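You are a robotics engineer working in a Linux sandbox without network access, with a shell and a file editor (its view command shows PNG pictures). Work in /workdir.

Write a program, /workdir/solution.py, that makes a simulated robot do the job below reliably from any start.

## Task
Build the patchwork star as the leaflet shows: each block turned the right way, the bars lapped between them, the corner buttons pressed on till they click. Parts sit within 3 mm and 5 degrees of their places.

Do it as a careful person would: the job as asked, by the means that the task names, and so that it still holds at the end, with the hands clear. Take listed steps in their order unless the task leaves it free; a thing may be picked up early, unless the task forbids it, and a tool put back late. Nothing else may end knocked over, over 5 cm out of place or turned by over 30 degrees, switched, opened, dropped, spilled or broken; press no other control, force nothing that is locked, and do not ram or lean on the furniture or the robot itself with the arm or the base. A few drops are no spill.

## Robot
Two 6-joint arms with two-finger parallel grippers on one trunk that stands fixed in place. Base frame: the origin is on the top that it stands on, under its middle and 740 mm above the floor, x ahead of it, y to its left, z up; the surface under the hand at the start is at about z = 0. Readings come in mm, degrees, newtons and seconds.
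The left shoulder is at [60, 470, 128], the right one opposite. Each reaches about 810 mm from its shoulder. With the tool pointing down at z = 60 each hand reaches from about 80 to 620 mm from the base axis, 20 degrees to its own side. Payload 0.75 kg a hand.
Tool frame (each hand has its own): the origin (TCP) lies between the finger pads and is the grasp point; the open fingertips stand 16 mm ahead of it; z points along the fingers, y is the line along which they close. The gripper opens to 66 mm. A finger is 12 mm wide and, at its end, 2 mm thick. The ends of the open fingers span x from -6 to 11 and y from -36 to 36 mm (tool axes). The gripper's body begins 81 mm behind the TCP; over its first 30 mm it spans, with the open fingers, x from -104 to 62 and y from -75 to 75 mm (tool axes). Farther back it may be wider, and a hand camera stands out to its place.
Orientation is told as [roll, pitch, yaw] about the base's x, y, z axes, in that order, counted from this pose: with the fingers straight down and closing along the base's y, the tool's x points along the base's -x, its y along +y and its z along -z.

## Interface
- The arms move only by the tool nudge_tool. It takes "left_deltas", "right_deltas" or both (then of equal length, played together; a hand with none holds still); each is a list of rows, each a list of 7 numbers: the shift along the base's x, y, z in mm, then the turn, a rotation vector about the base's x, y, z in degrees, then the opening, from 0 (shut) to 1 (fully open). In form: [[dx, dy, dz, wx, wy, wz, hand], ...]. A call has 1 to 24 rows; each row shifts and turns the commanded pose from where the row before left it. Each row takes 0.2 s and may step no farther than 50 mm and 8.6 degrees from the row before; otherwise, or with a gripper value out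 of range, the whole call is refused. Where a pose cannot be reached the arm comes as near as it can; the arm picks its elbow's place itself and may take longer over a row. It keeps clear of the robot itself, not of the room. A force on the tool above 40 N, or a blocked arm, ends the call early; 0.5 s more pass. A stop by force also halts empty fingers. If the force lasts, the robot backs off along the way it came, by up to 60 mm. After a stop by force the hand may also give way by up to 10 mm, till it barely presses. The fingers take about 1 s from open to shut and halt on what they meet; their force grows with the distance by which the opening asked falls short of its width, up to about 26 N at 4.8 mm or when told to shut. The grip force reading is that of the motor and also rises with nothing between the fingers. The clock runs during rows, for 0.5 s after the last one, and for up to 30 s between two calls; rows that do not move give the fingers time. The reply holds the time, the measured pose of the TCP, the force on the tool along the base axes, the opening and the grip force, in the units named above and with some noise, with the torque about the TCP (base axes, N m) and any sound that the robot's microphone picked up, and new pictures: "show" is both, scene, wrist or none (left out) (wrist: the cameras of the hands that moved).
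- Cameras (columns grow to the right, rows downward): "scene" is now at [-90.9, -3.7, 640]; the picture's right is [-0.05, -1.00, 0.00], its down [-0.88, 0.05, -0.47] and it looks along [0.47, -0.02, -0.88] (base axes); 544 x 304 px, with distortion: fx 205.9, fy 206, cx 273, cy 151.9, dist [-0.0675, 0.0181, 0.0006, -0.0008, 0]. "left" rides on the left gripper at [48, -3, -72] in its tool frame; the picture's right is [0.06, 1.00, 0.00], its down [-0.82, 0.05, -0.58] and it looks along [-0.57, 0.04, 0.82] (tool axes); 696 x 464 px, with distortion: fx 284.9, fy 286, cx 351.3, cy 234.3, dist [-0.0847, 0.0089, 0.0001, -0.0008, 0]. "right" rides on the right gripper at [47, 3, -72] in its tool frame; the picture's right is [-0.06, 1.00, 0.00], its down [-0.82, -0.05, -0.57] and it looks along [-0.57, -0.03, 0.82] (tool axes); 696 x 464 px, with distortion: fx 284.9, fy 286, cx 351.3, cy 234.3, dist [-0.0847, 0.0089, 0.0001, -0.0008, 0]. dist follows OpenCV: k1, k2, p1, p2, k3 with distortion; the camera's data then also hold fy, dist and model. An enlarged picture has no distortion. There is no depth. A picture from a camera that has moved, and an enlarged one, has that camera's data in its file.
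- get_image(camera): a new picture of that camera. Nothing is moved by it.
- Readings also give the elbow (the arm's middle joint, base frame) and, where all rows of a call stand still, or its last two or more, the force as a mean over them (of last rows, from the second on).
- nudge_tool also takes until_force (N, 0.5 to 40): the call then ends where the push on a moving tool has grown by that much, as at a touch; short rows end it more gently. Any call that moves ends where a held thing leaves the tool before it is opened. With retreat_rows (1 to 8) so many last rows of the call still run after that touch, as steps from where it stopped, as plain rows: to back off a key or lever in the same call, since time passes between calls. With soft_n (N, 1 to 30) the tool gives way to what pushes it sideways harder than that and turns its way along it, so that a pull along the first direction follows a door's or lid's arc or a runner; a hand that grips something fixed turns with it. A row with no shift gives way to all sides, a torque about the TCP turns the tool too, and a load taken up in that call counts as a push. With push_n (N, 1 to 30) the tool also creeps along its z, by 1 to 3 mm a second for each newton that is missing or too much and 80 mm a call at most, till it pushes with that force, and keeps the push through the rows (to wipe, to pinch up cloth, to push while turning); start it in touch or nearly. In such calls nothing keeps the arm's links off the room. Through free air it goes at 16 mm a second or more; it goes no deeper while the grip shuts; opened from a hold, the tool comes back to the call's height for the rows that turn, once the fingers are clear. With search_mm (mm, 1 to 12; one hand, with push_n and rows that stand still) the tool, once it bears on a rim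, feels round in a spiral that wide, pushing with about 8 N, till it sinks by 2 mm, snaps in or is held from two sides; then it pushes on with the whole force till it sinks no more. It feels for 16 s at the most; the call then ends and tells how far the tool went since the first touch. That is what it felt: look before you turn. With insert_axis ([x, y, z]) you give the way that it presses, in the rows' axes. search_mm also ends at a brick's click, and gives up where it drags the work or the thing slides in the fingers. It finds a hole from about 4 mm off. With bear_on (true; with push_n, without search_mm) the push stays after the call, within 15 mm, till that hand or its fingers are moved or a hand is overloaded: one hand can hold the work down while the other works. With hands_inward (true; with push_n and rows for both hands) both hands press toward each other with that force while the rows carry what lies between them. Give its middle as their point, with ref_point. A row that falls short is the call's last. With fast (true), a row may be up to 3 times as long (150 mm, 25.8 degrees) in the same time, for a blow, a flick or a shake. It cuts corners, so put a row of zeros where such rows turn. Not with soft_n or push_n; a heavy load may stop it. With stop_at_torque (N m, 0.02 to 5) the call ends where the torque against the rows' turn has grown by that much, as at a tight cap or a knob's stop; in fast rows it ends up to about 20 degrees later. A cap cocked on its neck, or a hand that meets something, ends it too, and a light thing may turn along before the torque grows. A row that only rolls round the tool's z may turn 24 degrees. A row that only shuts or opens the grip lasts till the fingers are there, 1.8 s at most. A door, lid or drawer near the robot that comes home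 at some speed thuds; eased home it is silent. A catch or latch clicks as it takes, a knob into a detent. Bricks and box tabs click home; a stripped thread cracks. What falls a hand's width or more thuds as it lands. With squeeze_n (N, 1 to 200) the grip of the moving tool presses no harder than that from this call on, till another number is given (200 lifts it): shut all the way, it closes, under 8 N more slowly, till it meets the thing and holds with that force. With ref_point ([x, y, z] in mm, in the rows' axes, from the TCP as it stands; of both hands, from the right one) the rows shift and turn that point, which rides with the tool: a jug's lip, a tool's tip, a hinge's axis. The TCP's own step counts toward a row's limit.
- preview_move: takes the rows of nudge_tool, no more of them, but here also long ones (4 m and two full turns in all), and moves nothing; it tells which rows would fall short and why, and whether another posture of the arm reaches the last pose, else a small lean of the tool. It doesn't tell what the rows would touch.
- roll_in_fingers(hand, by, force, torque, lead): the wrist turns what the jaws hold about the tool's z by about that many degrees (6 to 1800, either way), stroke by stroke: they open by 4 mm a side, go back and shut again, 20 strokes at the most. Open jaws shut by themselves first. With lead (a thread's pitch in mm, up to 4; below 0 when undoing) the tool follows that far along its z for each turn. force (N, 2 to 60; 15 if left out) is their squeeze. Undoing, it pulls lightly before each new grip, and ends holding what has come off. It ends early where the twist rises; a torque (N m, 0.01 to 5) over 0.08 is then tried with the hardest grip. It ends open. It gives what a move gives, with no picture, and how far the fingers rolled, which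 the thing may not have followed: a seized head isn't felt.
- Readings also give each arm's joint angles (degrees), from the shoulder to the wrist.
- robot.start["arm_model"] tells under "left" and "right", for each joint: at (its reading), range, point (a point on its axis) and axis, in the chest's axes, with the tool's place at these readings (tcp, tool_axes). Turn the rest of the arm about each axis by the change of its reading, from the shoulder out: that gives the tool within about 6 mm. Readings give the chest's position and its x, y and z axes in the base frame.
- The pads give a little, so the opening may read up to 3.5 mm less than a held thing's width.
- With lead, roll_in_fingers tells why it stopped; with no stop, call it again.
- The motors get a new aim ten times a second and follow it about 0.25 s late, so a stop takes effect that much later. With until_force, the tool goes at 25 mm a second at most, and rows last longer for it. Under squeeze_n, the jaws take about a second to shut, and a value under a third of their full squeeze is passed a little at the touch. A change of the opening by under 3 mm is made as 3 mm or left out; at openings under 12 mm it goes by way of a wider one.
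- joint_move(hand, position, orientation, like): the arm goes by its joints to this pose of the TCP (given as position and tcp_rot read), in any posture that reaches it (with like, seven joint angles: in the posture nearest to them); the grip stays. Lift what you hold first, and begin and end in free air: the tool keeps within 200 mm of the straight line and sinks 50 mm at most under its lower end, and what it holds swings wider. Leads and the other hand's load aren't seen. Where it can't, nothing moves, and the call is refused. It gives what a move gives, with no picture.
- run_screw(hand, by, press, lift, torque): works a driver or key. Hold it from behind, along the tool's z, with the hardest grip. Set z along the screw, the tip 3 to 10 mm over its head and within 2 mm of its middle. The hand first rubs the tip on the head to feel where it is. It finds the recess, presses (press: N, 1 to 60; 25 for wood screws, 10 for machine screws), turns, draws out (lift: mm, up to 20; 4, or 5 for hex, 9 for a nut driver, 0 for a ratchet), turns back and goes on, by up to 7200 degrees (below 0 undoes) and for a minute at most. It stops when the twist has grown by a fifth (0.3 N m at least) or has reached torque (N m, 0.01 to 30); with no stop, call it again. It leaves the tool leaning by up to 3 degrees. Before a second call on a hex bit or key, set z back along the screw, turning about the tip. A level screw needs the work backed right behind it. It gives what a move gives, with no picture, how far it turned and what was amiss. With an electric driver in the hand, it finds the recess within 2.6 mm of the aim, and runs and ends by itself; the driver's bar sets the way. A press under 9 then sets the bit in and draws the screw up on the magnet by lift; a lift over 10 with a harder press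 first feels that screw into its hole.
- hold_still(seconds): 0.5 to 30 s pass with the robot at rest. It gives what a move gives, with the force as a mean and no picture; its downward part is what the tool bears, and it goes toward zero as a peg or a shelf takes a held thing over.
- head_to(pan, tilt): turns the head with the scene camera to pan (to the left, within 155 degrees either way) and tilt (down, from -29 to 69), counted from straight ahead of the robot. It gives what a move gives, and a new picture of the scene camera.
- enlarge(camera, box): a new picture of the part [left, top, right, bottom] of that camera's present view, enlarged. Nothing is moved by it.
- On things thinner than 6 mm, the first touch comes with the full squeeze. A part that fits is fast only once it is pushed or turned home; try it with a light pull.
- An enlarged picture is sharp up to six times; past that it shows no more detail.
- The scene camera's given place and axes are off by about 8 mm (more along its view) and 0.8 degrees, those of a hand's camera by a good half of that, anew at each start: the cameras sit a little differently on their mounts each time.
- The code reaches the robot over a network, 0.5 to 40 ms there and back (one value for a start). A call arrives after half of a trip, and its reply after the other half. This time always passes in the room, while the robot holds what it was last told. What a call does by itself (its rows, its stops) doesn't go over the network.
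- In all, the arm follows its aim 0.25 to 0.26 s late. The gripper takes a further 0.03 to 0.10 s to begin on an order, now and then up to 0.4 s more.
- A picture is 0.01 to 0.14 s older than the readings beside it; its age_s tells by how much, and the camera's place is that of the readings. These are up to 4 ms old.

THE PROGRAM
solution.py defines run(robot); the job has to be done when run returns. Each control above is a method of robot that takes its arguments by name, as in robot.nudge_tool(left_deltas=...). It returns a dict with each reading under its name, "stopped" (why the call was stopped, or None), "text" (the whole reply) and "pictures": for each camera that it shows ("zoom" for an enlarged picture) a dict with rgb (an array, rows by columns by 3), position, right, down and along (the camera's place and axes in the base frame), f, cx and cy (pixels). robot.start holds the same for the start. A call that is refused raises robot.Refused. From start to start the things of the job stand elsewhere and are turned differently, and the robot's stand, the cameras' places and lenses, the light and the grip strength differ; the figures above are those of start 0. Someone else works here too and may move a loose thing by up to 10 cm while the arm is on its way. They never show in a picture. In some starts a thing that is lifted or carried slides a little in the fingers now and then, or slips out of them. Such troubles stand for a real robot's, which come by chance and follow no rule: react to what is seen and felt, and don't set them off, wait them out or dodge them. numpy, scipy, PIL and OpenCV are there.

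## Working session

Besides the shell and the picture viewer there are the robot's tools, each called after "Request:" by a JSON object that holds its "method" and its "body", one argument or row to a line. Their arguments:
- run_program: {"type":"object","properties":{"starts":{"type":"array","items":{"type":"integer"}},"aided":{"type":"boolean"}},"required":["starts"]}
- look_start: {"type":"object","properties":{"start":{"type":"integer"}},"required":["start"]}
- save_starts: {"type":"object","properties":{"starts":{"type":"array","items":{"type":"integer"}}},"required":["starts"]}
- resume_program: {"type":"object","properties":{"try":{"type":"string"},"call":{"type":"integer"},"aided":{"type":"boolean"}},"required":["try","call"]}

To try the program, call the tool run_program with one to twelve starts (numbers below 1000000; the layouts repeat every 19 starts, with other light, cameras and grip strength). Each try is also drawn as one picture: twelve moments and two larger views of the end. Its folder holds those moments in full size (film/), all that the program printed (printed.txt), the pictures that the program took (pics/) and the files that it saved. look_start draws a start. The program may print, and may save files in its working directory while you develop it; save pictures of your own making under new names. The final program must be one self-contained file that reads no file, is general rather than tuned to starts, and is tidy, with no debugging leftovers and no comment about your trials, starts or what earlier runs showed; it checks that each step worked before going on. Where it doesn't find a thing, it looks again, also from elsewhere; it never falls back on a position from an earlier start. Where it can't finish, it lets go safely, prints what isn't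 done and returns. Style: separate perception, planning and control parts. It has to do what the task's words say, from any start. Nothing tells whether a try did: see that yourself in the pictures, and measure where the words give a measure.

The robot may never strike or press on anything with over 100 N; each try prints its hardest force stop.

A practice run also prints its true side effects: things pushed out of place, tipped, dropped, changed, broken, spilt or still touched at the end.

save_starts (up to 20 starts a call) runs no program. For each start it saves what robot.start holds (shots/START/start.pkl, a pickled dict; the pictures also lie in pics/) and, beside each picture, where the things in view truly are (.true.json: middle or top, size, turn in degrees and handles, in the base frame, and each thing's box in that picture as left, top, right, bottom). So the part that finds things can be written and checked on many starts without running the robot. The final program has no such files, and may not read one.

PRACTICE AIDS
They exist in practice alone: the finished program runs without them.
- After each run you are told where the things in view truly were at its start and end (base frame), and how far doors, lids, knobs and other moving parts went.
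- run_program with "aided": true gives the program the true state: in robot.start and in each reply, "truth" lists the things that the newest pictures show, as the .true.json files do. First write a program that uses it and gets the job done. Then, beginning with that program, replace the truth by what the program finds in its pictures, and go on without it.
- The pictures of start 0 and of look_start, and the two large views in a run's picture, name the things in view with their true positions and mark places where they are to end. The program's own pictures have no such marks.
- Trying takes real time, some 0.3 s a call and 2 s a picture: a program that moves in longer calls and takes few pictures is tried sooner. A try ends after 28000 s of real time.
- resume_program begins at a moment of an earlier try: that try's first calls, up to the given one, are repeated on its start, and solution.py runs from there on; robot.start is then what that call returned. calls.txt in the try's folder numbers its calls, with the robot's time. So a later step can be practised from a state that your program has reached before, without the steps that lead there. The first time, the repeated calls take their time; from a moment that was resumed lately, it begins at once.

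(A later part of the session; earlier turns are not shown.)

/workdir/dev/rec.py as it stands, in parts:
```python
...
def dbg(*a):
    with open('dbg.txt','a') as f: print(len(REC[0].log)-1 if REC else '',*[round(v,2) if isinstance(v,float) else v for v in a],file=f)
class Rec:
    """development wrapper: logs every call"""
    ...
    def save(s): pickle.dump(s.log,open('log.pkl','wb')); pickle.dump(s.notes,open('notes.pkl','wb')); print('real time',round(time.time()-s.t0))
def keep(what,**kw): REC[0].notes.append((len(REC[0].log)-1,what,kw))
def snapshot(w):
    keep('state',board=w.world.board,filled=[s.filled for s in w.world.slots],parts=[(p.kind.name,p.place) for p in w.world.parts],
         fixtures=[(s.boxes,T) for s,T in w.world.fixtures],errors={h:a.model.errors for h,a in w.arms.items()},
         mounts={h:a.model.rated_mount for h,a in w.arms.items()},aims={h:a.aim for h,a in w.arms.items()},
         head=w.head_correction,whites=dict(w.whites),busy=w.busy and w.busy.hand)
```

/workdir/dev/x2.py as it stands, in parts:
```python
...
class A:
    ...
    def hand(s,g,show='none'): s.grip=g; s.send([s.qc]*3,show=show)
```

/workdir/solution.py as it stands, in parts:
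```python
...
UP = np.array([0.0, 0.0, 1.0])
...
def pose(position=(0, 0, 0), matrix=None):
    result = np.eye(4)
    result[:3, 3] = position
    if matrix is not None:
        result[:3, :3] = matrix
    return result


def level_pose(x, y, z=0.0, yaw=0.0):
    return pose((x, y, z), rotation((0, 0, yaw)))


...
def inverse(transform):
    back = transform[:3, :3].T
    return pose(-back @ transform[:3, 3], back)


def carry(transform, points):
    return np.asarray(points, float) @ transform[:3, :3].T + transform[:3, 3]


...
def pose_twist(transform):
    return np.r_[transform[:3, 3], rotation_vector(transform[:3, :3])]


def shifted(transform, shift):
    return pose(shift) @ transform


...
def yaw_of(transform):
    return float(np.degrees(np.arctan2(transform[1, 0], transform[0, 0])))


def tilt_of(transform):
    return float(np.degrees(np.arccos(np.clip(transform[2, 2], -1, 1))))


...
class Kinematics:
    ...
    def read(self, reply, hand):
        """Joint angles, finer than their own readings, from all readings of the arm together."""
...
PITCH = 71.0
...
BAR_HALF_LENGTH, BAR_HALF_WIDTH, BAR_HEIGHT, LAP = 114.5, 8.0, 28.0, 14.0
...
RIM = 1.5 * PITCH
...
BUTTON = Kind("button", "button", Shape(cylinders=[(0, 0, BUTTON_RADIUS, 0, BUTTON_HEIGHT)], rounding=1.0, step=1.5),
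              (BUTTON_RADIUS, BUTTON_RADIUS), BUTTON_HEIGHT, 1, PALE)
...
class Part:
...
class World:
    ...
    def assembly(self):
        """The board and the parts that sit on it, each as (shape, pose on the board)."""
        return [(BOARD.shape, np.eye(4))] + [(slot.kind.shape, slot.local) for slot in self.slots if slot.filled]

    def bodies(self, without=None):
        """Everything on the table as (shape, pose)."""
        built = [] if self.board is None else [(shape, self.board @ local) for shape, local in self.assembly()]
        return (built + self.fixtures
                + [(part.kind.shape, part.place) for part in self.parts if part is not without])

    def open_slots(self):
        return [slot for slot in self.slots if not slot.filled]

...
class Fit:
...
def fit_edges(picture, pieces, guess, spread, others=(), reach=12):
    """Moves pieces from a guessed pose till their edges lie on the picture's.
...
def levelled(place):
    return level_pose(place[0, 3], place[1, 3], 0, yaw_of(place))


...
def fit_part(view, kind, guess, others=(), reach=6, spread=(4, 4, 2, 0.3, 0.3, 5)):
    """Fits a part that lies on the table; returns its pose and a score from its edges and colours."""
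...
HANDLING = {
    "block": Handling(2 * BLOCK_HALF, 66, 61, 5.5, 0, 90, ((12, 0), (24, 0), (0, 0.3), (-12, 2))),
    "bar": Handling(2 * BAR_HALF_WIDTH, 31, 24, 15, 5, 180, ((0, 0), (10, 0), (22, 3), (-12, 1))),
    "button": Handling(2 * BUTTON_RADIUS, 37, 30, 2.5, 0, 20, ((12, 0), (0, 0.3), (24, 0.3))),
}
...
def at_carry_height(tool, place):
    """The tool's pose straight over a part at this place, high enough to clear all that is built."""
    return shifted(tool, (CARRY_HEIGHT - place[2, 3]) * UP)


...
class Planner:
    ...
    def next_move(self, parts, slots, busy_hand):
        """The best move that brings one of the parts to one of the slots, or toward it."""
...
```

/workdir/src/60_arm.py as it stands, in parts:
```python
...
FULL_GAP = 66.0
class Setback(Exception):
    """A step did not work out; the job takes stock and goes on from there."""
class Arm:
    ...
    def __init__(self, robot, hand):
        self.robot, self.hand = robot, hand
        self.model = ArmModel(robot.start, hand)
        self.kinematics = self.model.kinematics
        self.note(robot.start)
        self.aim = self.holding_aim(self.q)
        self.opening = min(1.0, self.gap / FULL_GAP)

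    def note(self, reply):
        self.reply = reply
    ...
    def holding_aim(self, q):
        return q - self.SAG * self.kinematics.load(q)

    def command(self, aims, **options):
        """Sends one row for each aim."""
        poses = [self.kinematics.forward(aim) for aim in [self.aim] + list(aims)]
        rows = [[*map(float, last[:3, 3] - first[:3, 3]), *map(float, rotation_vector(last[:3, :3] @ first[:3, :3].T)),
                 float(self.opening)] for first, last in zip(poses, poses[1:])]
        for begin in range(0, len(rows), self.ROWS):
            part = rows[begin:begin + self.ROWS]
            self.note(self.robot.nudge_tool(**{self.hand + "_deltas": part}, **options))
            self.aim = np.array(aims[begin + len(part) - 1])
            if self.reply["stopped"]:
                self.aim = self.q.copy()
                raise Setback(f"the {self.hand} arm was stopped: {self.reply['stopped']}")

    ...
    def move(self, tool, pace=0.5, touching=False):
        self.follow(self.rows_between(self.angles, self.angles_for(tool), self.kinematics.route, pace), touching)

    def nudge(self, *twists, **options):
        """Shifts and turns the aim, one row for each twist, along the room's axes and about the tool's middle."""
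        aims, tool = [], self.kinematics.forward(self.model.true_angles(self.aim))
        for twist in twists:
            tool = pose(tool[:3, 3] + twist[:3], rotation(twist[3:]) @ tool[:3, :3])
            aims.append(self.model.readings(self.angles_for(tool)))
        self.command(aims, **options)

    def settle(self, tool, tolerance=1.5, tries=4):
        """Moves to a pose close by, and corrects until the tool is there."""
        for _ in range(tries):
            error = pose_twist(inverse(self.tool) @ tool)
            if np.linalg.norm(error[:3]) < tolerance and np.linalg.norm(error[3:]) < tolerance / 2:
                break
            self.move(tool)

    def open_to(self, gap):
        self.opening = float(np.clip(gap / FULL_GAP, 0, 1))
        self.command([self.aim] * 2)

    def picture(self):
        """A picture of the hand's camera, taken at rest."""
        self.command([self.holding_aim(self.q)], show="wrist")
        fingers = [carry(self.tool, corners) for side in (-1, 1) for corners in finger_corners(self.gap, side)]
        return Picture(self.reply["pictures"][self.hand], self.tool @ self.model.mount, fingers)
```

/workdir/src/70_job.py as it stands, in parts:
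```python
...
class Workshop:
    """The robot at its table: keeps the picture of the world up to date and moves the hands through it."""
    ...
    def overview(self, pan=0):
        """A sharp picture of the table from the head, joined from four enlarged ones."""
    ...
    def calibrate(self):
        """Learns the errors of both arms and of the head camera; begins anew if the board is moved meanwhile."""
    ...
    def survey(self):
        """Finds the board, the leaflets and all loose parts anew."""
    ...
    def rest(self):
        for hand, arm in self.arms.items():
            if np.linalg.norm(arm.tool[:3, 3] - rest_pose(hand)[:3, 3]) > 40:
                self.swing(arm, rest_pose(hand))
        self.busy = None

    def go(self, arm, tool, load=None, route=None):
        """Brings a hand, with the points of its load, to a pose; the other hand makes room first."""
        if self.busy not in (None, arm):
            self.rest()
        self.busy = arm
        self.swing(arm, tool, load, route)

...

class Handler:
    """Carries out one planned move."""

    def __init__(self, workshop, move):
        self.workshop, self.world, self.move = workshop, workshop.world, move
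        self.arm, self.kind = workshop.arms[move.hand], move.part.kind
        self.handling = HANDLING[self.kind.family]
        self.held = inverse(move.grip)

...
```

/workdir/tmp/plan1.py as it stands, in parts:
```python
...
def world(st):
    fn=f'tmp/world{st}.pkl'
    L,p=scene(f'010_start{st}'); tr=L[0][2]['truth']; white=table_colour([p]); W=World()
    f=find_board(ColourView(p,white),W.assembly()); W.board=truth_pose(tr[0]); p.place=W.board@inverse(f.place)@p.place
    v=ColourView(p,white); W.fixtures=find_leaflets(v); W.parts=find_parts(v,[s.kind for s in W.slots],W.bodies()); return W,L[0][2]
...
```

View /workdir/tmp/a.png

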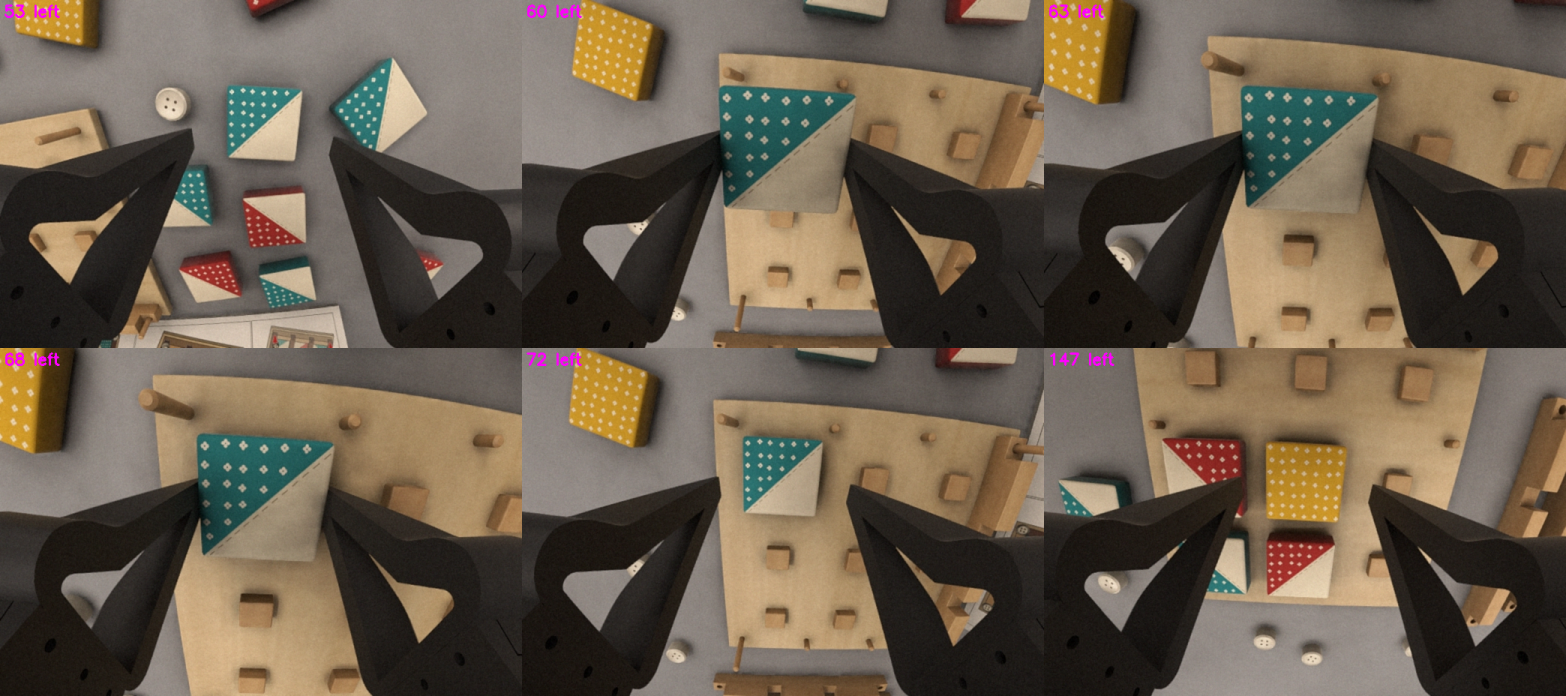

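```bash
cd /workdir && python3 - <<'E'
s=open('src/70_job.py').read()
i=s.index('class Handler:')
open('src/70_workshop.py','w').write(s[:i].rstrip()+'\n')
import os; os.remove('src/70_job.py')

p='src/60_arm.py'; s=open(p).read()
s=s.replace('''        self.opening = min(1.0, self.gap / FULL_GAP)
''','''        self.opening = min(1.0, self.gap / FULL_GAP)
        self.clicks = 0
''')
s=s.replace('''            self.aim = np.array(aims[begin + len(part) - 1])
''','''            self.aim = np.array(aims[begin + len(part) - 1])
            self.clicks += "click" in self.reply["text"]
''')
s=s.replace('''    def picture(self):
        """A picture of the hand's camera, taken at rest."""
        self.command([self.holding_aim(self.q)], show="wrist")
''','''    def relax(self):
        """Stops pushing."""
        self.command([self.holding_aim(self.q)])

    def picture(self, pushing=False):
        """A picture of the hand's camera, taken at rest."""
        self.command([self.aim if pushing else self.holding_aim(self.q)], show="wrist")
''')
open(p,'w').write(s)
E
cat > src/37_track.py <<'E'

# ======================================================================================
# Perception: following the board and a held part in a hand's camera
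# ======================================================================================


def refine(picture, pieces, guess, spread, others=(), reaches=(16, 5)):
    for reach in reaches:
        fit = fit_edges(picture, pieces, guess, spread, others, reach)
        guess = fit.place
    return fit


def track_board(picture, world, others):
    """The fit of the board near its last known pose."""
    best = Fit(world.board, np.empty((0, 3)))
    for x, y in sorted(itertools.product((0, -6, 6), repeat=2), key=np.linalg.norm):
        fit = refine(picture, world.assembly(), world.board @ level_pose(x, y), (3, 3, 2, 0.3, 0.3, 1), others)
        best = max(best, fit, key=lambda each: each.quality)
        if best.quality > 0.82:
            break
    return best


def track_held(picture, kind, guess):
    """The fit of a part in the fingers; it is taken to have tipped only where that explains the picture better."""
    pieces, spin = [(kind.shape, np.eye(4))], 0.01 if kind is BUTTON else 3
    firm = refine(picture, pieces, guess, (3, 3, 3, 0.2, 3 if kind.family == "bar" else 0.2, spin), reaches=(14, 4))
    if firm.quality > 0.9:
        return firm
    loose = refine(picture, pieces, guess, (4, 4, 4, 5, 5, spin), reaches=(28, 12, 4))
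    return loose if loose.quality > firm.quality + 0.1 else firm


def track_seated(picture, kind, seat, others):
    """The fit of a part that stands on or over its seat."""
    spread = (0.5, 0.5, 3, 0.3 if kind.family == "bar" else 1, 2, 0.01 if kind is BUTTON else 0.5)
    fits = [refine(picture, [(kind.shape, np.eye(4))], shifted(seat, lift * UP), spread, others, (6, 3))
            for lift in (0, 4, 8, 12)]
    return max(fits, key=lambda fit: fit.quality)


def misplacement(kind, place, seat):
    """How far a part is from its seat: (x, y, height of its higher end, turn), along the seat's axes."""
    offset = inverse(seat) @ place
    end = abs(offset[2, 0]) * RIM if kind.family == "bar" else 0
    return np.r_[offset[:2, 3], offset[2, 3] + end, 0 if kind is BUTTON else yaw_of(offset)]
E
cat > src/80_handle.py <<'E'


class Handler:
    """Carries out one planned move."""

    TRIES = 10

    def __init__(self, workshop, move):
        self.workshop, self.world, self.move = workshop, workshop.world, move
        self.arm, self.kind = workshop.arms[move.hand], move.part.kind
        self.handling = HANDLING[self.kind.family]
        self.held = inverse(move.grip)
        self.holding = False
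        self.seat = move.goal
        if move.slot:
            self.seat_on_board = inverse(self.world.board) @ move.goal

    @property
    def place(self):
        return self.arm.tool @ self.held

    @property
    def error(self):
        return misplacement(self.kind, self.place, self.seat)

    def tool_for(self, place):
        return place @ inverse(self.held)

    def over_seat(self, height, aside=(0, 0)):
        return self.tool_for(self.seat @ level_pose(*aside, height))

    def carry_out(self):
        self.take()
        if self.move.slot:
            self.fit_in()
        else:
            self.set_down()

    def take(self):
        arm, part = self.arm, self.move.part
        arm.opening = self.handling.taking_gap / FULL_GAP
        self.workshop.go(arm, at_carry_height(self.tool_for(part.place), part.place))
        view, others = self.workshop.view(arm), self.world.bodies(without=part)
        place = part.place
        for reach in (24, 8):
            place, score = fit_part(view, self.kind, place, others, reach, (8, 8, 5, 0.3, 0.3, 5))
        dbg('hover', self.kind.name, arm.hand, round(score, 2), pose_twist(inverse(part.place) @ place))  #DBG
        if score < 0.6 or np.linalg.norm(place[:2, 3] - part.place[:2, 3]) > 16:
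            raise Setback(f"the {self.kind.name} is not where it was")
        if self.kind is BUTTON:
            place = pose(place[:3, 3], part.place[:3, :3])
        place = shifted(levelled(place), place[2, 3] * UP)
        tool = self.tool_for(place)
        arm.move(shifted(tool, (self.kind.height + 4) * UP))
        arm.settle(shifted(tool, (self.kind.height + 4) * UP), 2.5)
        arm.move(shifted(tool, UP), 0.3)
        arm.settle(tool, 1.5, 2)
        dbg('at part', pose_twist(inverse(tool) @ arm.tool), arm.force)  #DBG
        self.held = inverse(arm.tool) @ place
        arm.open_to(0)
        dbg('gripped', arm.gap, arm.force)  #DBG
        if abs(arm.gap - self.handling.width + 1) > 3:
            arm.open_to(self.handling.taking_gap)
            raise Setback(f"the fingers did not close on the {self.kind.name}")
        self.world.parts.remove(part)
        self.holding = True
        arm.move(at_carry_height(arm.tool, place))
        self.see_held(arm.picture())

    def see_held(self, picture):
        """Measures how the part sits in the fingers."""
        if self.arm.gap < self.handling.width - 4:
            raise Setback(f"the {self.kind.name} has slipped out")
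        fit = track_held(picture, self.kind, self.place)
        dbg('  held', round(fit.quality, 2), pose_twist(inverse(self.place) @ fit.place))  #DBG
        self.held = inverse(self.arm.tool) @ fit.place

    def see_board(self, picture):
        """Measures where the board, and with it the seat, stands for this hand."""
        fit = track_board(picture, self.world, [(self.kind.shape, self.place)])
        dbg('  board', round(fit.quality, 2), len(fit.points), pose_twist(inverse(self.world.board) @ fit.place))  #DBG
        if fit.quality < 0.6:
            raise Setback("the board is not where it was")
        self.world.board, self.seat = levelled(fit.place), fit.place @ self.seat_on_board
        return fit.place

    def look(self, pushing=False):
        picture = self.arm.picture(pushing)
        self.see_held(picture)
        board = self.see_board(picture)
        keep('look', hand=self.arm.hand, kind=self.kind.name, cam=picture.place, tool=self.arm.tool, place=self.place, board=board, seat=self.seat, filled=[x.filled for x in self.world.slots])  #DBG
        dbg('look', self.error, self.arm.force)  #DBG

    def bring_over(self, goal):
        load = carry(self.held, self.kind.shape.points[::3])
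        self.workshop.go(self.arm, at_carry_height(self.tool_for(goal), goal), load)

    def let_go(self):
        self.arm.relax()
        self.arm.open_to(self.handling.leaving_gap)
        self.holding = False
        place = self.place
        self.arm.move(at_carry_height(self.arm.tool, place))
        self.held = inverse(self.arm.tool) @ place

    def set_down(self):
        self.bring_over(self.seat)
        self.see_held(self.arm.picture())
        self.arm.move(self.over_seat(8))
        self.arm.move(self.over_seat(-2), 0.15, touching=True)
        dbg('down', self.error, self.arm.force)  #DBG
        self.world.parts.append(Part(self.kind, levelled(self.place)))
        self.let_go()

    def fit_in(self):
        arm, slot = self.arm, self.move.slot
        self.bring_over(self.seat)
        self.look()
        by_fixed_bar = self.kind.family == "block" and slot.local[1, 3] > PITCH / 2
        aside = self.seat_on_board[:2, :2].T @ (0, -3 * by_fixed_bar)
        arm.settle(self.over_seat(max(slot.entry, BAR_HEIGHT * by_fixed_bar) + 12, aside), 2)
        snag = slot.entry
        for attempt in range(self.TRIES):
            guided = snag + 2 < slot.entry
            arm.move(self.over_seat(snag + 6, aside if attempt == 0 else (0, 0)), touching=guided)
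            self.look()
            arm.move(self.over_seat(snag + 2), touching=guided)
            dbg('ready', self.error, arm.force)  #DBG
            arm.move(self.over_seat(snag - 3), 0.06, touching=True)
            dbg('tap', self.error, arm.force)  #DBG
            if self.sink():
                break
            snag = min(self.error[2], slot.entry)
        else:
            raise Setback(f"the {self.kind.name} does not go in")
        dbg('RESULT', self.kind.name, slot.local[:2, 3], 'tries', attempt + 1)  #DBG
        self.let_go()
        self.check_seat()

    def sink(self):
        """Pushes the part down its guides, giving way to the side; tells whether it got to the end."""
        arm, depth, clicks = self.arm, self.handling.short_of_seat, self.arm.clicks
        seen_at = np.inf
        for _ in range(30):
            if self.kind.family == "bar" and (self.error[2] < seen_at - 6 or self.error[2] < depth + 0.8):
                before = self.error[2]
                self.look(pushing=True)
                seen_at = self.error[2]
                if seen_at > before + 2.5:
                    return False
            x, y, height, turn = self.error
            if self.kind is BUTTON:
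                if arm.clicks > clicks:
                    return True
                if arm.force[2] > (30 if height < self.move.slot.entry - 1.5 else 7):
                    return False
            elif height < depth + 0.8:
                return True
            elif arm.force[2] > 8:
                return height < depth + 1.5
            side = arm.force[:2] * max(0.0, 1 - 2 / (np.linalg.norm(arm.force[:2]) + 1e-9))
            shift = 0.5 * side - 0.5 * self.seat[:2, :2] @ (x, y) * (not side.any())
            arm.nudge((*shift, -np.clip(height - depth, 1.5, 2 if arm.force[2] > 4 else 4), 0, 0, -0.5 * turn))
            dbg('sink', self.error, arm.force, 'CLICK' * (arm.clicks > clicks))  #DBG
        return False

    def check_seat(self):
        picture = self.arm.picture()
        board = self.see_board(picture)
        others = [(shape, board @ local) for shape, local in self.world.assembly()]
        fit = track_seated(picture, self.kind, self.seat, others)
        keep('check', hand=self.arm.hand, kind=self.kind.name, cam=picture.place, tool=self.arm.tool, place=fit.place, board=board, seat=self.seat, filled=[x.filled for x in self.world.slots])  #DBG
        dbg('CHECK', round(fit.quality, 2), pose_twist(inverse(self.seat) @ fit.place))  #DBG
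        self.move.slot.filled = True
E
cat > dev/e9.py <<'E'
def run(robot):
    rb=Rec(robot)
    try:
        w=Workshop(rb); w.calibrate(); w.survey(); print(len(w.world.parts),'parts'); bad=0
        while w.world.open_slots():
            snapshot(w); slots=[s for s in w.world.open_slots() if s.step==w.world.open_slots()[0].step]
            m=w.planner.next_move([p for p in w.world.parts if any(p.kind is s.kind for s in slots)],slots,w.busy and w.busy.hand)
            if m is None: print('no move'); break
            x=Handler(w,m); dbg('MOVE',m.hand,m.part.kind.name,m.slot and m.slot.local[:2,3],'lean',180-tilt_of(m.grip),'reach',np.linalg.norm((m.goal[:3,3]-x.arm.kinematics.shoulder)[:2]))
            try: x.carry_out()
            except Setback as e:
                dbg('SETBACK',e); print(e); bad+=1
                if bad>3 or x.holding: x.arm.picture(True); w.overview(); break
                x.arm.move(shifted(x.arm.tool,max(0,100-x.arm.tool[2,3])*UP)); w.survey(); continue
        else: w.rest(); w.overview()
        print(len(w.world.open_slots()),'open')
    except Exception: print(traceback.format_exc()[-500:])
    finally: rb.save()
E
cat src/*.py dev/rec.py dev/e9.py > solution.py && python3 -c "
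import ast;ast.parse(open('solution.py').read())"; python3 -m pyflakes solution.py 2>&1 | head
```

```text
python3.13: No module named pyflakes
```

Request:
{"method": "run_program", "body": {
  "starts": [0,1,5,12],
  "aided": true
}}

```text
start 0: the program ran to its end; ended at 222 s after 136 calls; force stops 0; side effects: none; picture: runs/012_start0/film.png
truly, at the start (base frame, mm): patchwork board middle [385.0, -10.0, 25.0], turned -87.0 degrees; patchwork block middle [260.0, 187.0, 9.0], turned -130.0 degrees; patchwork block middle [399.0, 284.0, 9.0], turned -114.0 degrees; patchwork block middle [471.0, 419.0, 9.0], turned 131.0 degrees; patchwork block middle [183.0, 337.0, 9.0], turned -31.0 degrees; patchwork block middle [467.0, 180.0, 9.0], turned 177.0 degrees; patchwork block middle [309.0, 284.0, 9.0], turned -122.0 degrees; patchwork block middle [370.0, 194.0, 9.0], turned 164.0 degrees; patchwork block middle [346.0, 406.0, 9.0], turned -121.0 degrees; patchwork block middle [485.0, 265.0, 9.0], turned -19.0 degrees; light bar middle [319.0, -166.0, 14.0], turned 0.0 degrees; light bar middle [347.0, -210.0, 14.0], turned 1.0 degrees; light bar middle [326.0, -254.0, 14.0], turned -3.0 degrees; dark bar middle [367.0, -312.0, 14.0], turned -1.0 degrees; dark bar middle [453.0, -360.0, 14.0], turned 1.0 degrees; dark bar middle [338.0, -423.0, 14.0], turned 0.0 degrees
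truly, at the end (base frame, mm): patchwork board middle [385.0, -10.0, 25.0], turned -87.0 degrees; patchwork block middle [260.0, 187.0, 9.0], turned -130.0 degrees; patchwork block middle [381.0, 61.0, 21.0], turned 3.0 degrees; patchwork block middle [471.0, 419.0, 9.0], turned 131.0 degrees; patchwork block middle [314.0, -14.0, 21.0], turned 93.0 degrees; patchwork block middle [467.0, 180.0, 9.0], turned 177.0 degrees; patchwork block middle [311.0, 57.0, 21.0], turned -177.0 degrees; patchwork block middle [370.0, 194.0, 9.0], turned 164.0 degrees; patchwork block middle [348.0, 405.0, 9.0], turned -121.0 degrees; patchwork block middle [485.0, 265.0, 9.0], turned -19.0 degrees; light bar middle [319.0, -166.0, 14.0], turned 0.0 degrees; light bar middle [347.0, -210.0, 14.0], turned 1.0 degrees; light bar middle [326.0, -254.0, 14.0], turned -3.0 degrees; dark bar middle [367.0, -312.0, 14.0], turned -1.0 degrees; dark bar middle [453.0, -360.0, 14.0], turned 1.0 degrees; dark bar middle [338.0, -423.0, 14.0], turned 0.0 degrees
20 parts
the left arm was stopped: stopped in row 6 (left hand): the held thing left the tool; the commanded pose is now the measured one
17 open
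real time 289

start 1: the program ran to its end; ended at 637 s after 419 calls; force stops 0; side effects: patch dark bar0 is still touched; picture: runs/012_start1/film.png
truly, at the start (base frame, mm): patchwork board middle [345.0, 0.0, 25.0], turned -89.0 degrees; patchwork block middle [169.0, 199.0, 9.0], turned -73.0 degrees; patchwork block middle [332.0, 317.0, 9.0], turned -16.0 degrees; patchwork block middle [434.0, 421.0, 9.0], turned -78.0 degrees; patchwork block middle [228.0, 407.0, 9.0], turned 12.0 degrees; patchwork block middle [432.0, 175.0, 9.0], turned -179.0 degrees; patchwork block middle [178.0, 305.0, 9.0], turned -80.0 degrees; patchwork block middle [339.0, 219.0, 9.0], turned 35.0 degrees; patchwork block middle [307.0, 418.0, 9.0], turned -101.0 degrees; patchwork block middle [434.0, 315.0, 9.0], turned -4.0 degrees; light bar middle [283.0, -173.0, 14.0], turned 3.0 degrees; light bar middle [279.0, -223.0, 14.0], turned 0.0 degrees; light bar middle [315.0, -266.0, 14.0], turned -4.0 degrees; dark bar middle [301.0, -318.0, 14.0], turned 0.0 degrees; dark bar middle [230.0, -365.0, 14.0], turned -2.0 degrees; dark bar middle [321.0, -405.0, 14.0], turned 1.0 degrees
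truly, at the end (base frame, mm): patchwork board middle [345.0, 1.0, 25.0], turned -89.0 degrees; patchwork block middle [344.0, 1.0, 21.0], turned 91.0 degrees; patchwork block middle [273.0, 0.0, 21.0], turned 91.0 degrees; patchwork block middle [344.0, 72.0, 21.0], turned 1.0 degrees; patchwork block middle [346.0, -70.0, 21.0], turned -179.0 degrees; patchwork block middle [416.0, 3.0, 21.0], turned -89.0 degrees; patchwork block middle [417.0, -69.0, 21.0], turned 1.0 degrees; patchwork block middle [272.0, 71.0, 21.0], turned -179.0 degrees; patchwork block middle [415.0, 74.0, 21.0], turned 91.0 degrees; patchwork block middle [275.0, -71.0, 21.0], turned -89.0 degrees; light bar middle [238.0, -1.0, 26.0], turned 91.0 degrees; light bar middle [380.0, 2.0, 26.0], turned -89.0 degrees; light bar middle [309.0, 1.0, 26.0], turned -89.0 degrees; dark bar middle [347.0, -105.0, 48.0], turned -179.0 degrees; dark bar middle [230.0, -365.0, 14.0], turned -2.0 degrees; dark bar middle [321.0, -405.0, 14.0], turned 1.0 degrees
20 parts
the dark bar does not go in
8 open
real time 1018

start 5: the program ran to its end; ended at 701 s after 496 calls; force stops 0; side effects: patch dark bar1 is still touched; picture: runs/012_start5/film.png
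truly, at the start (base frame, mm): patchwork board middle [397.0, 124.0, 25.0], turned -93.0 degrees; patchwork block middle [204.0, 254.0, 9.0], turned -22.0 degrees; patchwork block middle [400.0, 385.0, 9.0], turned -2.0 degrees; patchwork block middle [496.0, 525.0, 9.0], turned -117.0 degrees; patchwork block middle [208.0, 408.0, 9.0], turned 14.0 degrees; patchwork block middle [468.0, 308.0, 9.0], turned -175.0 degrees; patchwork block middle [314.0, 386.0, 9.0], turned -101.0 degrees; patchwork block middle [367.0, 304.0, 9.0], turned 174.0 degrees; patchwork block middle [316.0, 476.0, 9.0], turned -54.0 degrees; patchwork block middle [488.0, 389.0, 9.0], turned 5.0 degrees; light bar middle [356.0, -73.0, 14.0], turned -2.0 degrees; light bar middle [374.0, -116.0, 14.0], turned -3.0 degrees; light bar middle [362.0, -158.0, 14.0], turned 1.0 degrees; dark bar middle [346.0, -207.0, 14.0], turned 3.0 degrees; dark bar middle [370.0, -258.0, 14.0], turned -1.0 degrees; dark bar middle [380.0, -300.0, 14.0], turned 0.0 degrees
truly, at the end (base frame, mm): patchwork board middle [346.0, 124.0, 25.0], turned -75.0 degrees; patchwork block middle [346.0, 123.0, 21.0], turned -165.0 degrees; patchwork block middle [278.0, 105.0, 21.0], turned 105.0 degrees; patchwork block middle [365.0, 55.0, 21.0], turned -165.0 degrees; patchwork block middle [415.0, 142.0, 21.0], turned -75.0 degrees; patchwork block middle [327.0, 192.0, 21.0], turned 16.0 degrees; patchwork block middle [259.0, 174.0, 21.0], turned -165.0 degrees; patchwork block middle [296.0, 37.0, 21.0], turned -75.0 degrees; patchwork block middle [396.0, 211.0, 21.0], turned 105.0 degrees; patchwork block middle [433.0, 74.0, 21.0], turned 15.0 degrees; light bar middle [243.0, 96.0, 26.0], turned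 105.0 degrees; light bar middle [380.0, 132.0, 26.0], turned -75.0 degrees; light bar middle [312.0, 115.0, 26.0], turned 105.0 degrees; dark bar middle [374.0, 20.0, 26.0], turned -165.0 degrees; dark bar middle [306.0, 226.0, 51.0], turned -169.0 degrees; dark bar middle [380.0, -300.0, 14.0], turned 0.0 degrees
20 parts
the board is not where it was
7 open
real time 1141

start 12: the program ran to its end; ended at 193 s after 125 calls; force stops 0; side effects: none; picture: runs/012_start12/film.png
truly, at the start (base frame, mm): patchwork board middle [353.0, -39.0, 25.0], turned -96.0 degrees; patchwork block middle [178.0, 156.0, 9.0], turned -97.0 degrees; patchwork block middle [324.0, 259.0, 9.0], turned -5.0 degrees; patchwork block middle [431.0, 359.0, 9.0], turned 64.0 degrees; patchwork block middle [114.0, 325.0, 9.0], turned 38.0 degrees; patchwork block middle [445.0, 165.0, 9.0], turned -178.0 degrees; patchwork block middle [206.0, 275.0, 9.0], turned -91.0 degrees; patchwork block middle [272.0, 140.0, 9.0], turned -179.0 degrees; patchwork block middle [279.0, 379.0, 9.0], turned -78.0 degrees; patchwork block middle [428.0, 264.0, 9.0], turned -2.0 degrees; light bar middle [383.0, -219.0, 14.0], turned -6.0 degrees; light bar middle [364.0, -278.0, 14.0], turned -1.0 degrees; light bar middle [330.0, -312.0, 14.0], turned 0.0 degrees; dark bar middle [279.0, -367.0, 14.0], turned 0.0 degrees; dark bar middle [330.0, -404.0, 14.0], turned 0.0 degrees; dark bar middle [330.0, -450.0, 14.0], turned 0.0 degrees
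truly, at the end (base frame, mm): patchwork board middle [353.0, -39.0, 25.0], turned -96.0 degrees; patchwork block middle [178.0, 156.0, 9.0], turned -97.0 degrees; patchwork block middle [324.0, 259.0, 9.0], turned -5.0 degrees; patchwork block middle [501.0, 395.0, 9.0], turned 74.0 degrees; patchwork block middle [114.0, 325.0, 9.0], turned 38.0 degrees; patchwork block middle [445.0, 165.0, 9.0], turned -178.0 degrees; patchwork block middle [290.0, 39.0, 21.0], turned 174.0 degrees; patchwork block middle [275.0, -102.0, 21.0], turned -96.0 degrees; patchwork block middle [279.0, 379.0, 9.0], turned -78.0 degrees; patchwork block middle [428.0, 264.0, 9.0], turned -2.0 degrees; light bar middle [383.0, -219.0, 14.0], turned -6.0 degrees; light bar middle [364.0, -278.0, 14.0], turned -1.0 degrees; light bar middle [330.0, -312.0, 14.0], turned 0.0 degrees; dark bar middle [279.0, -367.0, 14.0], turned 0.0 degrees; dark bar middle [330.0, -404.0, 14.0], turned 0.0 degrees; dark bar middle [330.0, -450.0, 14.0], turned 0.0 degrees
20 parts
the fingers did not close on the red block
(most recent call last):
  File "solution.py", line 1569, in run
    x.arm.move(shifted(x.arm.tool,max(0,100-x.arm.tool[2,3])*UP)); w.survey(); continue
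                                                                   ~~~~~~~~^^
  File "solution.py", line 1317, in survey
    view, seen = self.look_for_board()
                 ~~~~~~~~~~~~~~~~~~~^^
  File "solution.py", line 1281, in look_for_board
    raise Setback("the board is not to be seen")
<run_path>.Setback: the board is not to be seen

real time 243
```

```bash
cd /workdir; for s in 1 5; do echo == $s; grep "RESULT\|CHECK\|SETBACK\|MOVE" runs/012_start$s/dbg.txt | cut -c1-110 | awk '/MOVE/{printf "\n%s", $0; next}{printf " | %s", $0}' | sed 's/RESULT[^]]*\]//'; done; echo; tail -12 runs/012_start0/dbg.txt; tail -8 runs/012_start12/dbg.txt
```

```text
== 1

51 MOVE left teal block [-71. -71.] lean 12.0 reach 455.03 | 67  tries 1 | 71 CHECK 0.97 [ 0.12  0.02 -1.21 -0.72  1.37  0.14]
71 MOVE left red block [-71.   0.] lean 24.0 reach 492.17 | 90  tries 1 | 94 CHECK 1.0 [-0.09  0.25 -0.89 -0.68  1.36 -0.09]
94 MOVE left red block [ -0. -71.] lean 12.0 reach 517.35 | 115  tries 1 | 119 CHECK 0.99 [-0.65 -0.47 -1.35 -0.46  0.48 -0.03]
119 MOVE left teal block [-71.  71.] lean 12.0 reach 537.15 | 136  tries 1 | 140 CHECK 0.99 [-0.35 -0.05 -0.82  0.15  0.89  0.12]
140 MOVE left yellow block [0. 0.] lean 12.0 reach 549.47 | 156  tries 1 | 160 CHECK 0.98 [ 0.23 -0.41 -0.67 -0.05 -0.2   0.05]
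160 MOVE left red block [ 0. 71.] lean 24.0 reach 591.16 | 178  tries 1 | 182 CHECK 0.99 [ 0.13 -0.17 -1.94  0.06  1.81 -0.04]
182 MOVE left teal block [ 71. -71.] lean 12.0 reach 581.92 | 202  tries 1 | 206 CHECK 0.97 [-0.46 -0.21 -0.6  -0.62  0.94  0.15]
206 MOVE left red block [71. -0.] lean 24.0 reach 614.59 | 222  tries 1 | 226 CHECK 0.99 [ 0.07  0.06 -1.36 -0.66  0.94 -0.28]
226 MOVE left teal block None lean 12.0 reach 355.11
242 MOVE right teal block [71. 71.] lean 24.0 reach 546.98 | 261  tries 1 | 265 CHECK 0.99 [-0.16 -0.38 -1.35 -0.96  2.57  0.09]
265 MOVE right light bar [   0.  -106.5] lean 0.0 reach 508.62 | 294  tries 1 | 298 CHECK 0.99 [-0.02  0.29  0.53 -0.11  0.04 -0.12]
298 MOVE right light bar [  0.  -35.5] lean 10.0 reach 538.45 | 318  tries 1 | 322 CHECK 0.98 [-0.04 -0.01 -0.29 -0.06  0.51 -0.01]
322 MOVE right light bar [ 0.  35.5] lean 10.0 reach 577.52 | 343  tries 1 | 347 CHECK 0.99 [-0.02 -0.27  0.81  0.19  0.27 -0.03]
347 MOVE right dark bar [106.5   0. ] lean 10.0 reach 472.7 | 413 SETBACK the dark bar does not go in== 5

51 MOVE left teal block [-71. -71.] lean 12.0 reach 383.83 | 67  tries 1 | 71 CHECK 0.99 [-0.14 -0.16 -1.29 -0.32  1.14 -0.14]
71 MOVE left red block [ -0. -71.] lean 12.0 reach 435.48 | 89  tries 1 | 93 CHECK 0.99 [ 0.16  0.12 -1.29 -0.97 -0.75 -0.01]
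93 MOVE left red block [-71.   0.] lean 12.0 reach 438.11 | 109  tries 1 | 113 CHECK 0.99 [ 0.49  0.12 -0.86 -1.02 -0.33 -0.21]
113 MOVE left yellow block [0. 0.] lean 12.0 reach 484.88 | 133  tries 1 | 137 CHECK 1.0 [-0.04 -0.2  -0.3  -0.11 -0.4   0.08]
137 MOVE left teal block [ 71. -71.] lean 12.0 reach 491.56 | 161  tries 2 | 165 CHECK 0.99 [-0.52  0.19 -1.45 -0.04  1.08  0.  ]
165 MOVE left teal block [-71.  71.] lean 12.0 reach 496.18 | 184  tries 1 | 188 CHECK 0.99 [ 0.45  0.3   0.23  0.52 -0.44 -0.01]
188 MOVE left red block [71. -0.] lean 12.0 reach 536.64 | 208  tries 2 | 212 CHECK 0.97 [-0.39  0.21 -0.96 -0.59  1.1  -0.19]
212 MOVE left red block [ 0. 71.] lean 24.0 reach 537.74 | 229  tries 1 | 233 CHECK 0.99 [-0.31 -0.28 -0.75 -1.07  1.69  0.07]
233 MOVE left teal block [71. 71.] lean 24.0 reach 585.13 | 253  tries 1 | 257 CHECK 0.99 [-0.47 -0.26 -1.42 -0.4   1.42 -0.09]
257 MOVE right light bar [   0.  -106.5] lean 22.0 reach 639.13 | 292  tries 1 | 296 CHECK 0.99 [-0.2  -0.14  0.82  0.13 -0.01 -0.02]
296 MOVE right light bar None lean 0.0 reach 434.17
310 MOVE left light bar [  0.  -35.5] lean 0.0 reach 458.41 | 332  tries 1 | 336 CHECK 0.98 [-0.12 -0.15 -0.22 -0.01  0.49 -0.02]
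336 MOVE right light bar None lean 10.0 reach 473.81
355 MOVE left light bar [ 0.  35.5] lean 10.0 reach 509.91 | 382  tries 1 | 386 CHECK 0.99 [ 0.38  0.2  -0.62 -0.04 -0.45 -0.03]
386 MOVE right dark bar [106.5   0. ] lean 10.0 reach 588.72 | 419  tries 2 | 423 CHECK 0.98 [-0.06  0.53  0.79 -0.09  0.76 -0.1 ]
423 MOVE right dark bar None lean 0.0 reach 434.17
438 MOVE left dark bar [-106.5    0. ] lean 0.0 reach 416.83 | 490 SETBACK the board is not where it was
117 look [-0.68  1.09 12.76 -0.01] [ 1.5 -0.9 -0.5]
118 ready [-0.03 -0.01 11.59 -0.05] [-1.6  2.5  0.3]
119 tap [-0.14  0.43  4.68  0.46] [ 0.6 -1.1  1.7]
120 sink [-0.24  0.42  0.    0.1 ] [ 0.6 -0.5  2.4] 
120 RESULT red block [ -0. -71.] tries 1
124   board 0.98 613 [-0.48 -0.1  -0.51 -0.    0.07  0.13]
124 CHECK 0.99 [ 0.01 -0.21 -1.11 -0.29  0.69  0.14]
124 MOVE left teal block [-71.  71.] lean 12.0 reach 565.49
126 hover teal block left 1.0 [-2.8   0.3  -2.16 -0.06  0.73  0.25]
128 at part [ 0.81 -0.17 -0.97 -0.11 -0.25  0.26] [ 0.  -0.3  1. ]
129 gripped 53.1 [ 0.2 -1.   5.6]
130 SETBACK the left arm was stopped: stopped in row 6 (left hand): the held thing left the tool; the commanded pose is now the measured one
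98 RESULT teal block [-71. -71.] tries 1
102   board 0.98 440 [-0.2  -0.34  0.14  0.29  0.31 -0.05]
102 CHECK 0.99 [-0.21  0.46 -1.36  0.91  2.47  0.12]
102 MOVE left red block [-71.   0.] lean 24.0 reach 531.98
104 hover red block left 0.99 [ 1.84 -1.89  2.47 -0.03  0.03  0.79]
106 at part [ 0.48 -0.94  0.21  0.3   0.31 -0.11] [ 0.  -0.5  0.8]
107 gripped 0.0 [-0.4  0.   1.2]
108 SETBACK the fingers did not close on the red block
```

```bash
cd /workdir && awk '$1>=347 && $1<=385' runs/012_start1/dbg.txt | cut -c1-110; echo; awk '$1>=398 && $1<=423' runs/012_start5/dbg.txt | cut -c1-110
```

```text
347   board 0.86 1053 [-0.26 -0.16  0.16 -0.92  0.07  0.07]
347 CHECK 0.99 [-0.02 -0.27  0.81  0.19  0.27 -0.03]
347 MOVE right dark bar [106.5   0. ] lean 10.0 reach 472.7
349 hover dark bar right 1.0 [ 0.75  0.49 -1.39  0.    0.17 -0.19]
352 at part [ 0.12 -0.74  0.78  0.13  0.56 -0.09] [0.5 0.8 1.5]
353 gripped 15.3 [-0.1  1.   6.5]
355   held 0.99 [ 2.33  0.   -0.15 -0.    1.82  0.05]
358   held 1.0 [-2.36 -0.04  0.42  0.   -0.75  0.09]
358   board 0.87 917 [ 1.03  0.28 -0.27  0.48  0.2  -0.25]
358 look [-4.07 -2.36 61.97  0.3 ] [ 0.7 -0.1 -1.1]
361   held 1.0 [ 0.14 -0.04  0.13 -0.    0.16  0.  ]
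361   board 0.85 770 [ 0.63 -0.17 -0.51 -0.   -0.04  0.08]
361 look [ 0.28 -0.68 28.52 -0.12] [ 1.5  1.9 -0.7]
362 ready [-0.62 -0.17 25.09  0.06] [-1.8 -2.1 -0.8]
363 tap [-1.11 -0.32 22.74 -0.21] [-1.3 -2.   6.2]
364   held 1.0 [-0.61 -0.03  0.36 -0.    0.28  0.16]
364   board 0.82 738 [ 0.06 -0.25 -0.63  0.12 -0.04  0.03]
364 look [-1.99 -0.41 23.54 -0.08] [-0.9 -1.7  6.9]
365 sink [-2.08 -0.41 23.56 -0.08] [ 0.5 -0.8 10.8] 
367   held 0.98 [-0.02  0.01 -0.17 -0.    0.06  0.08]
367   board 0.83 781 [ 0.05  0.   -0.66 -0.02 -0.18 -0.02]
367 look [-0.12 -0.04 30.7   0.27] [ 1.8  0.5 -1.2]
368 ready [ 0.02  0.08 24.4  -0.23] [-1.  -2.3  0.2]
369 tap [-0.67 -0.66 22.36 -0.27] [-0.3  0.7 12. ]
370   held 1.0 [-0.38 -0.    0.18  0.    0.36  0.01]
370   board 0.82 733 [-0.09  0.12 -0.76  0.09 -0.08 -0.01]
370 look [-1.1  -0.63 23.31 -0.25] [-0.2 -1.  10.2]
372   held 0.98 [ 0.17 -0.   -0.06 -0.    0.09  0.04]
372   board 0.83 757 [ 0.14 -0.01 -0.45 -0.03 -0.13 -0.01]
372 look [-0.11  0.06 29.52  0.39] [ 0.8  0.2 -1. ]
373 ready [ 0.28  0.62 23.24 -0.05] [ 0.3 -0.6  0.9]
374 tap [-0.1   0.03 22.51 -0.21] [-2.7 -3.1  9.2]
375   held 1.0 [-0.05 -0.   -0.04 -0.    0.37  0.06]
375   board 0.81 725 [ 0.11  0.02 -0.55  0.15 -0.09  0.  ]
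375 look [-0.34 -0.16 22.95 -0.15] [-1.6 -2.8  9.9]
377   held 0.98 [-0.01 -0.03  0.07 -0.    0.05  0.02]
377   board 0.84 767 [-0.25 -0.02 -0.46  0.01 -0.15  0.02]
377 look [-0.6  -1.62 31.07 -0.01] [ 1.1  1.  -0.1]
378 ready [ 0.08  0.11 23.54  0.06] [0.2 0.4 0.4]
379 tap [ 0.01  0.28 22.17  0.04] [-1.9 -1.5  5.5]
380   held 0.99 [-0.14  0.    0.01 -0.    0.39  0.07]
380   board 0.78 671 [ 0.2  -0.11 -0.59  0.08 -0.24 -0.05]
380 look [-0.42  0.12 22.8   0.17] [-2.1 -2.5  5.4]
381 sink [-0.75 -0.25 22.92  0.18] [-2.2 -2.8  8.4] 
383   held 0.97 [ 0.5  -0.02 -0.08 -0.    0.06  0.02]
383   board 0.83 702 [-0.19  0.04 -0.45  0.01 -0.24  0.03]
383 look [-0.32 -0.9  30.92  0.03] [ 1.   1.9 -0.3]
384 ready [-0.49  0.28 23.79  0.01] [ 0.3  0.  -0.1]
385 tap [-0.25 -0.04 21.99 -0.02] [-0.2 -1.   8.9]

398   held 1.0 [-1.71  0.    0.07  0.   -0.68  0.03]
398   board 0.9 875 [ 0.54  0.04 -0.15  0.16  0.41  0.05]
398 look [-0.18 -3.03 65.15  0.39] [-2.4 -4.  -1.2]
403   held 1.0 [-0.5  -0.03  0.7  -0.    0.24  0.03]
403   board 0.86 681 [ 0.27 -0.14 -0.2  -0.3   0.16 -0.02]
403 look [-1.65 -0.61 33.77 -0.16] [-0.4 -1.7 -1.7]
404 ready [ 0.56 -1.06 25.45  0.31] [-0.5  0.2  3.5]
405 tap [ 0.39 -1.19 24.13  0.17] [-2.4 -1.3  9.8]
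406   held 0.98 [-0.75  0.05  0.15 -0.    1.05  0.02]
406   board 0.84 631 [-0.41 -0.1  -0.09 -0.19  0.35 -0.04]
406 look [-0.53 -0.9  26.17  0.23] [-2.9 -1.9  9.4]
408   held 1.0 [-0.48  0.02 -0.05 -0.    1.95  0.03]
408   board 0.82 643 [ 0.29  0.02 -0.22 -0.16  0.23  0.09]
408 look [-0.31 -0.51 31.77  0.04] [ 0.   0.2 -0.3]
409 ready [-0.38 -0.08 24.89 -0.09] [-3.8 -5.1 -0.8]
410 tap [ 1.27  0.45 16.98  0.05] [-0.2 -1.9  0.4]
411   held 1.0 [-0.12 -0.01 -0.02 -0.    0.36 -0.02]
411   board 0.82 522 [-0.19 -0.25 -0.1  -0.24  0.37 -0.08]
411 look [ 0.78  0.58 17.75  0.12] [ 0.1 -1.3  0.6]
412 sink [ 0.59  0.68 16.07  0.14] [1.7 1.3 0.6] 
413 sink [ 0.61  0.72 12.14  0.14] [0.4 0.8 1.3] 
414 sink [0.37 0.27 8.9  0.22] [0.4 0.5 0.5] 
415   held 0.97 [-1.84 -0.02  0.5  -0.   -0.29  0.02]
415   board 0.81 475 [ 0.32  0.06 -0.17 -0.24  0.37  0.01]
415 look [-1.3   0.02  8.65  0.23] [0.7 0.  0.5]
416 sink [-1.6   0.29  5.29  0.2 ] [1.1 0.1 8.1] 
417   held 0.99 [ 1.46  0.   -0.09 -0.    0.32 -0.  ]
417   board 0.83 469 [-0.24 -0.01 -0.2  -0.39  0.39  0.07]
417 look [-0.05  0.56  6.11  0.13] [ 1.2 -0.2  7.9]
418 sink [-0.23  0.15  5.32 -0.03] [1.  0.4 5.3] 
419   held 0.99 [-0.6   0.01 -0.23 -0.   -0.3  -0.04]
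419   board 0.82 450 [-0.01  0.19 -0.14 -0.33  0.35  0.06]
419 look [-0.6   0.1   4.43 -0.15] [-0.1 -1.2  5.6]
419 RESULT dark bar [106.5   0. ] tries 2
423   board 0.85 1140 [-1.49  0.32 -0.37 -0.82  0.28  0.26]
423 CHECK 0.98 [-0.06  0.53  0.79 -0.09  0.76 -0.1 ]
423 MOVE right dark bar None lean 0.0 reach 434.17
```

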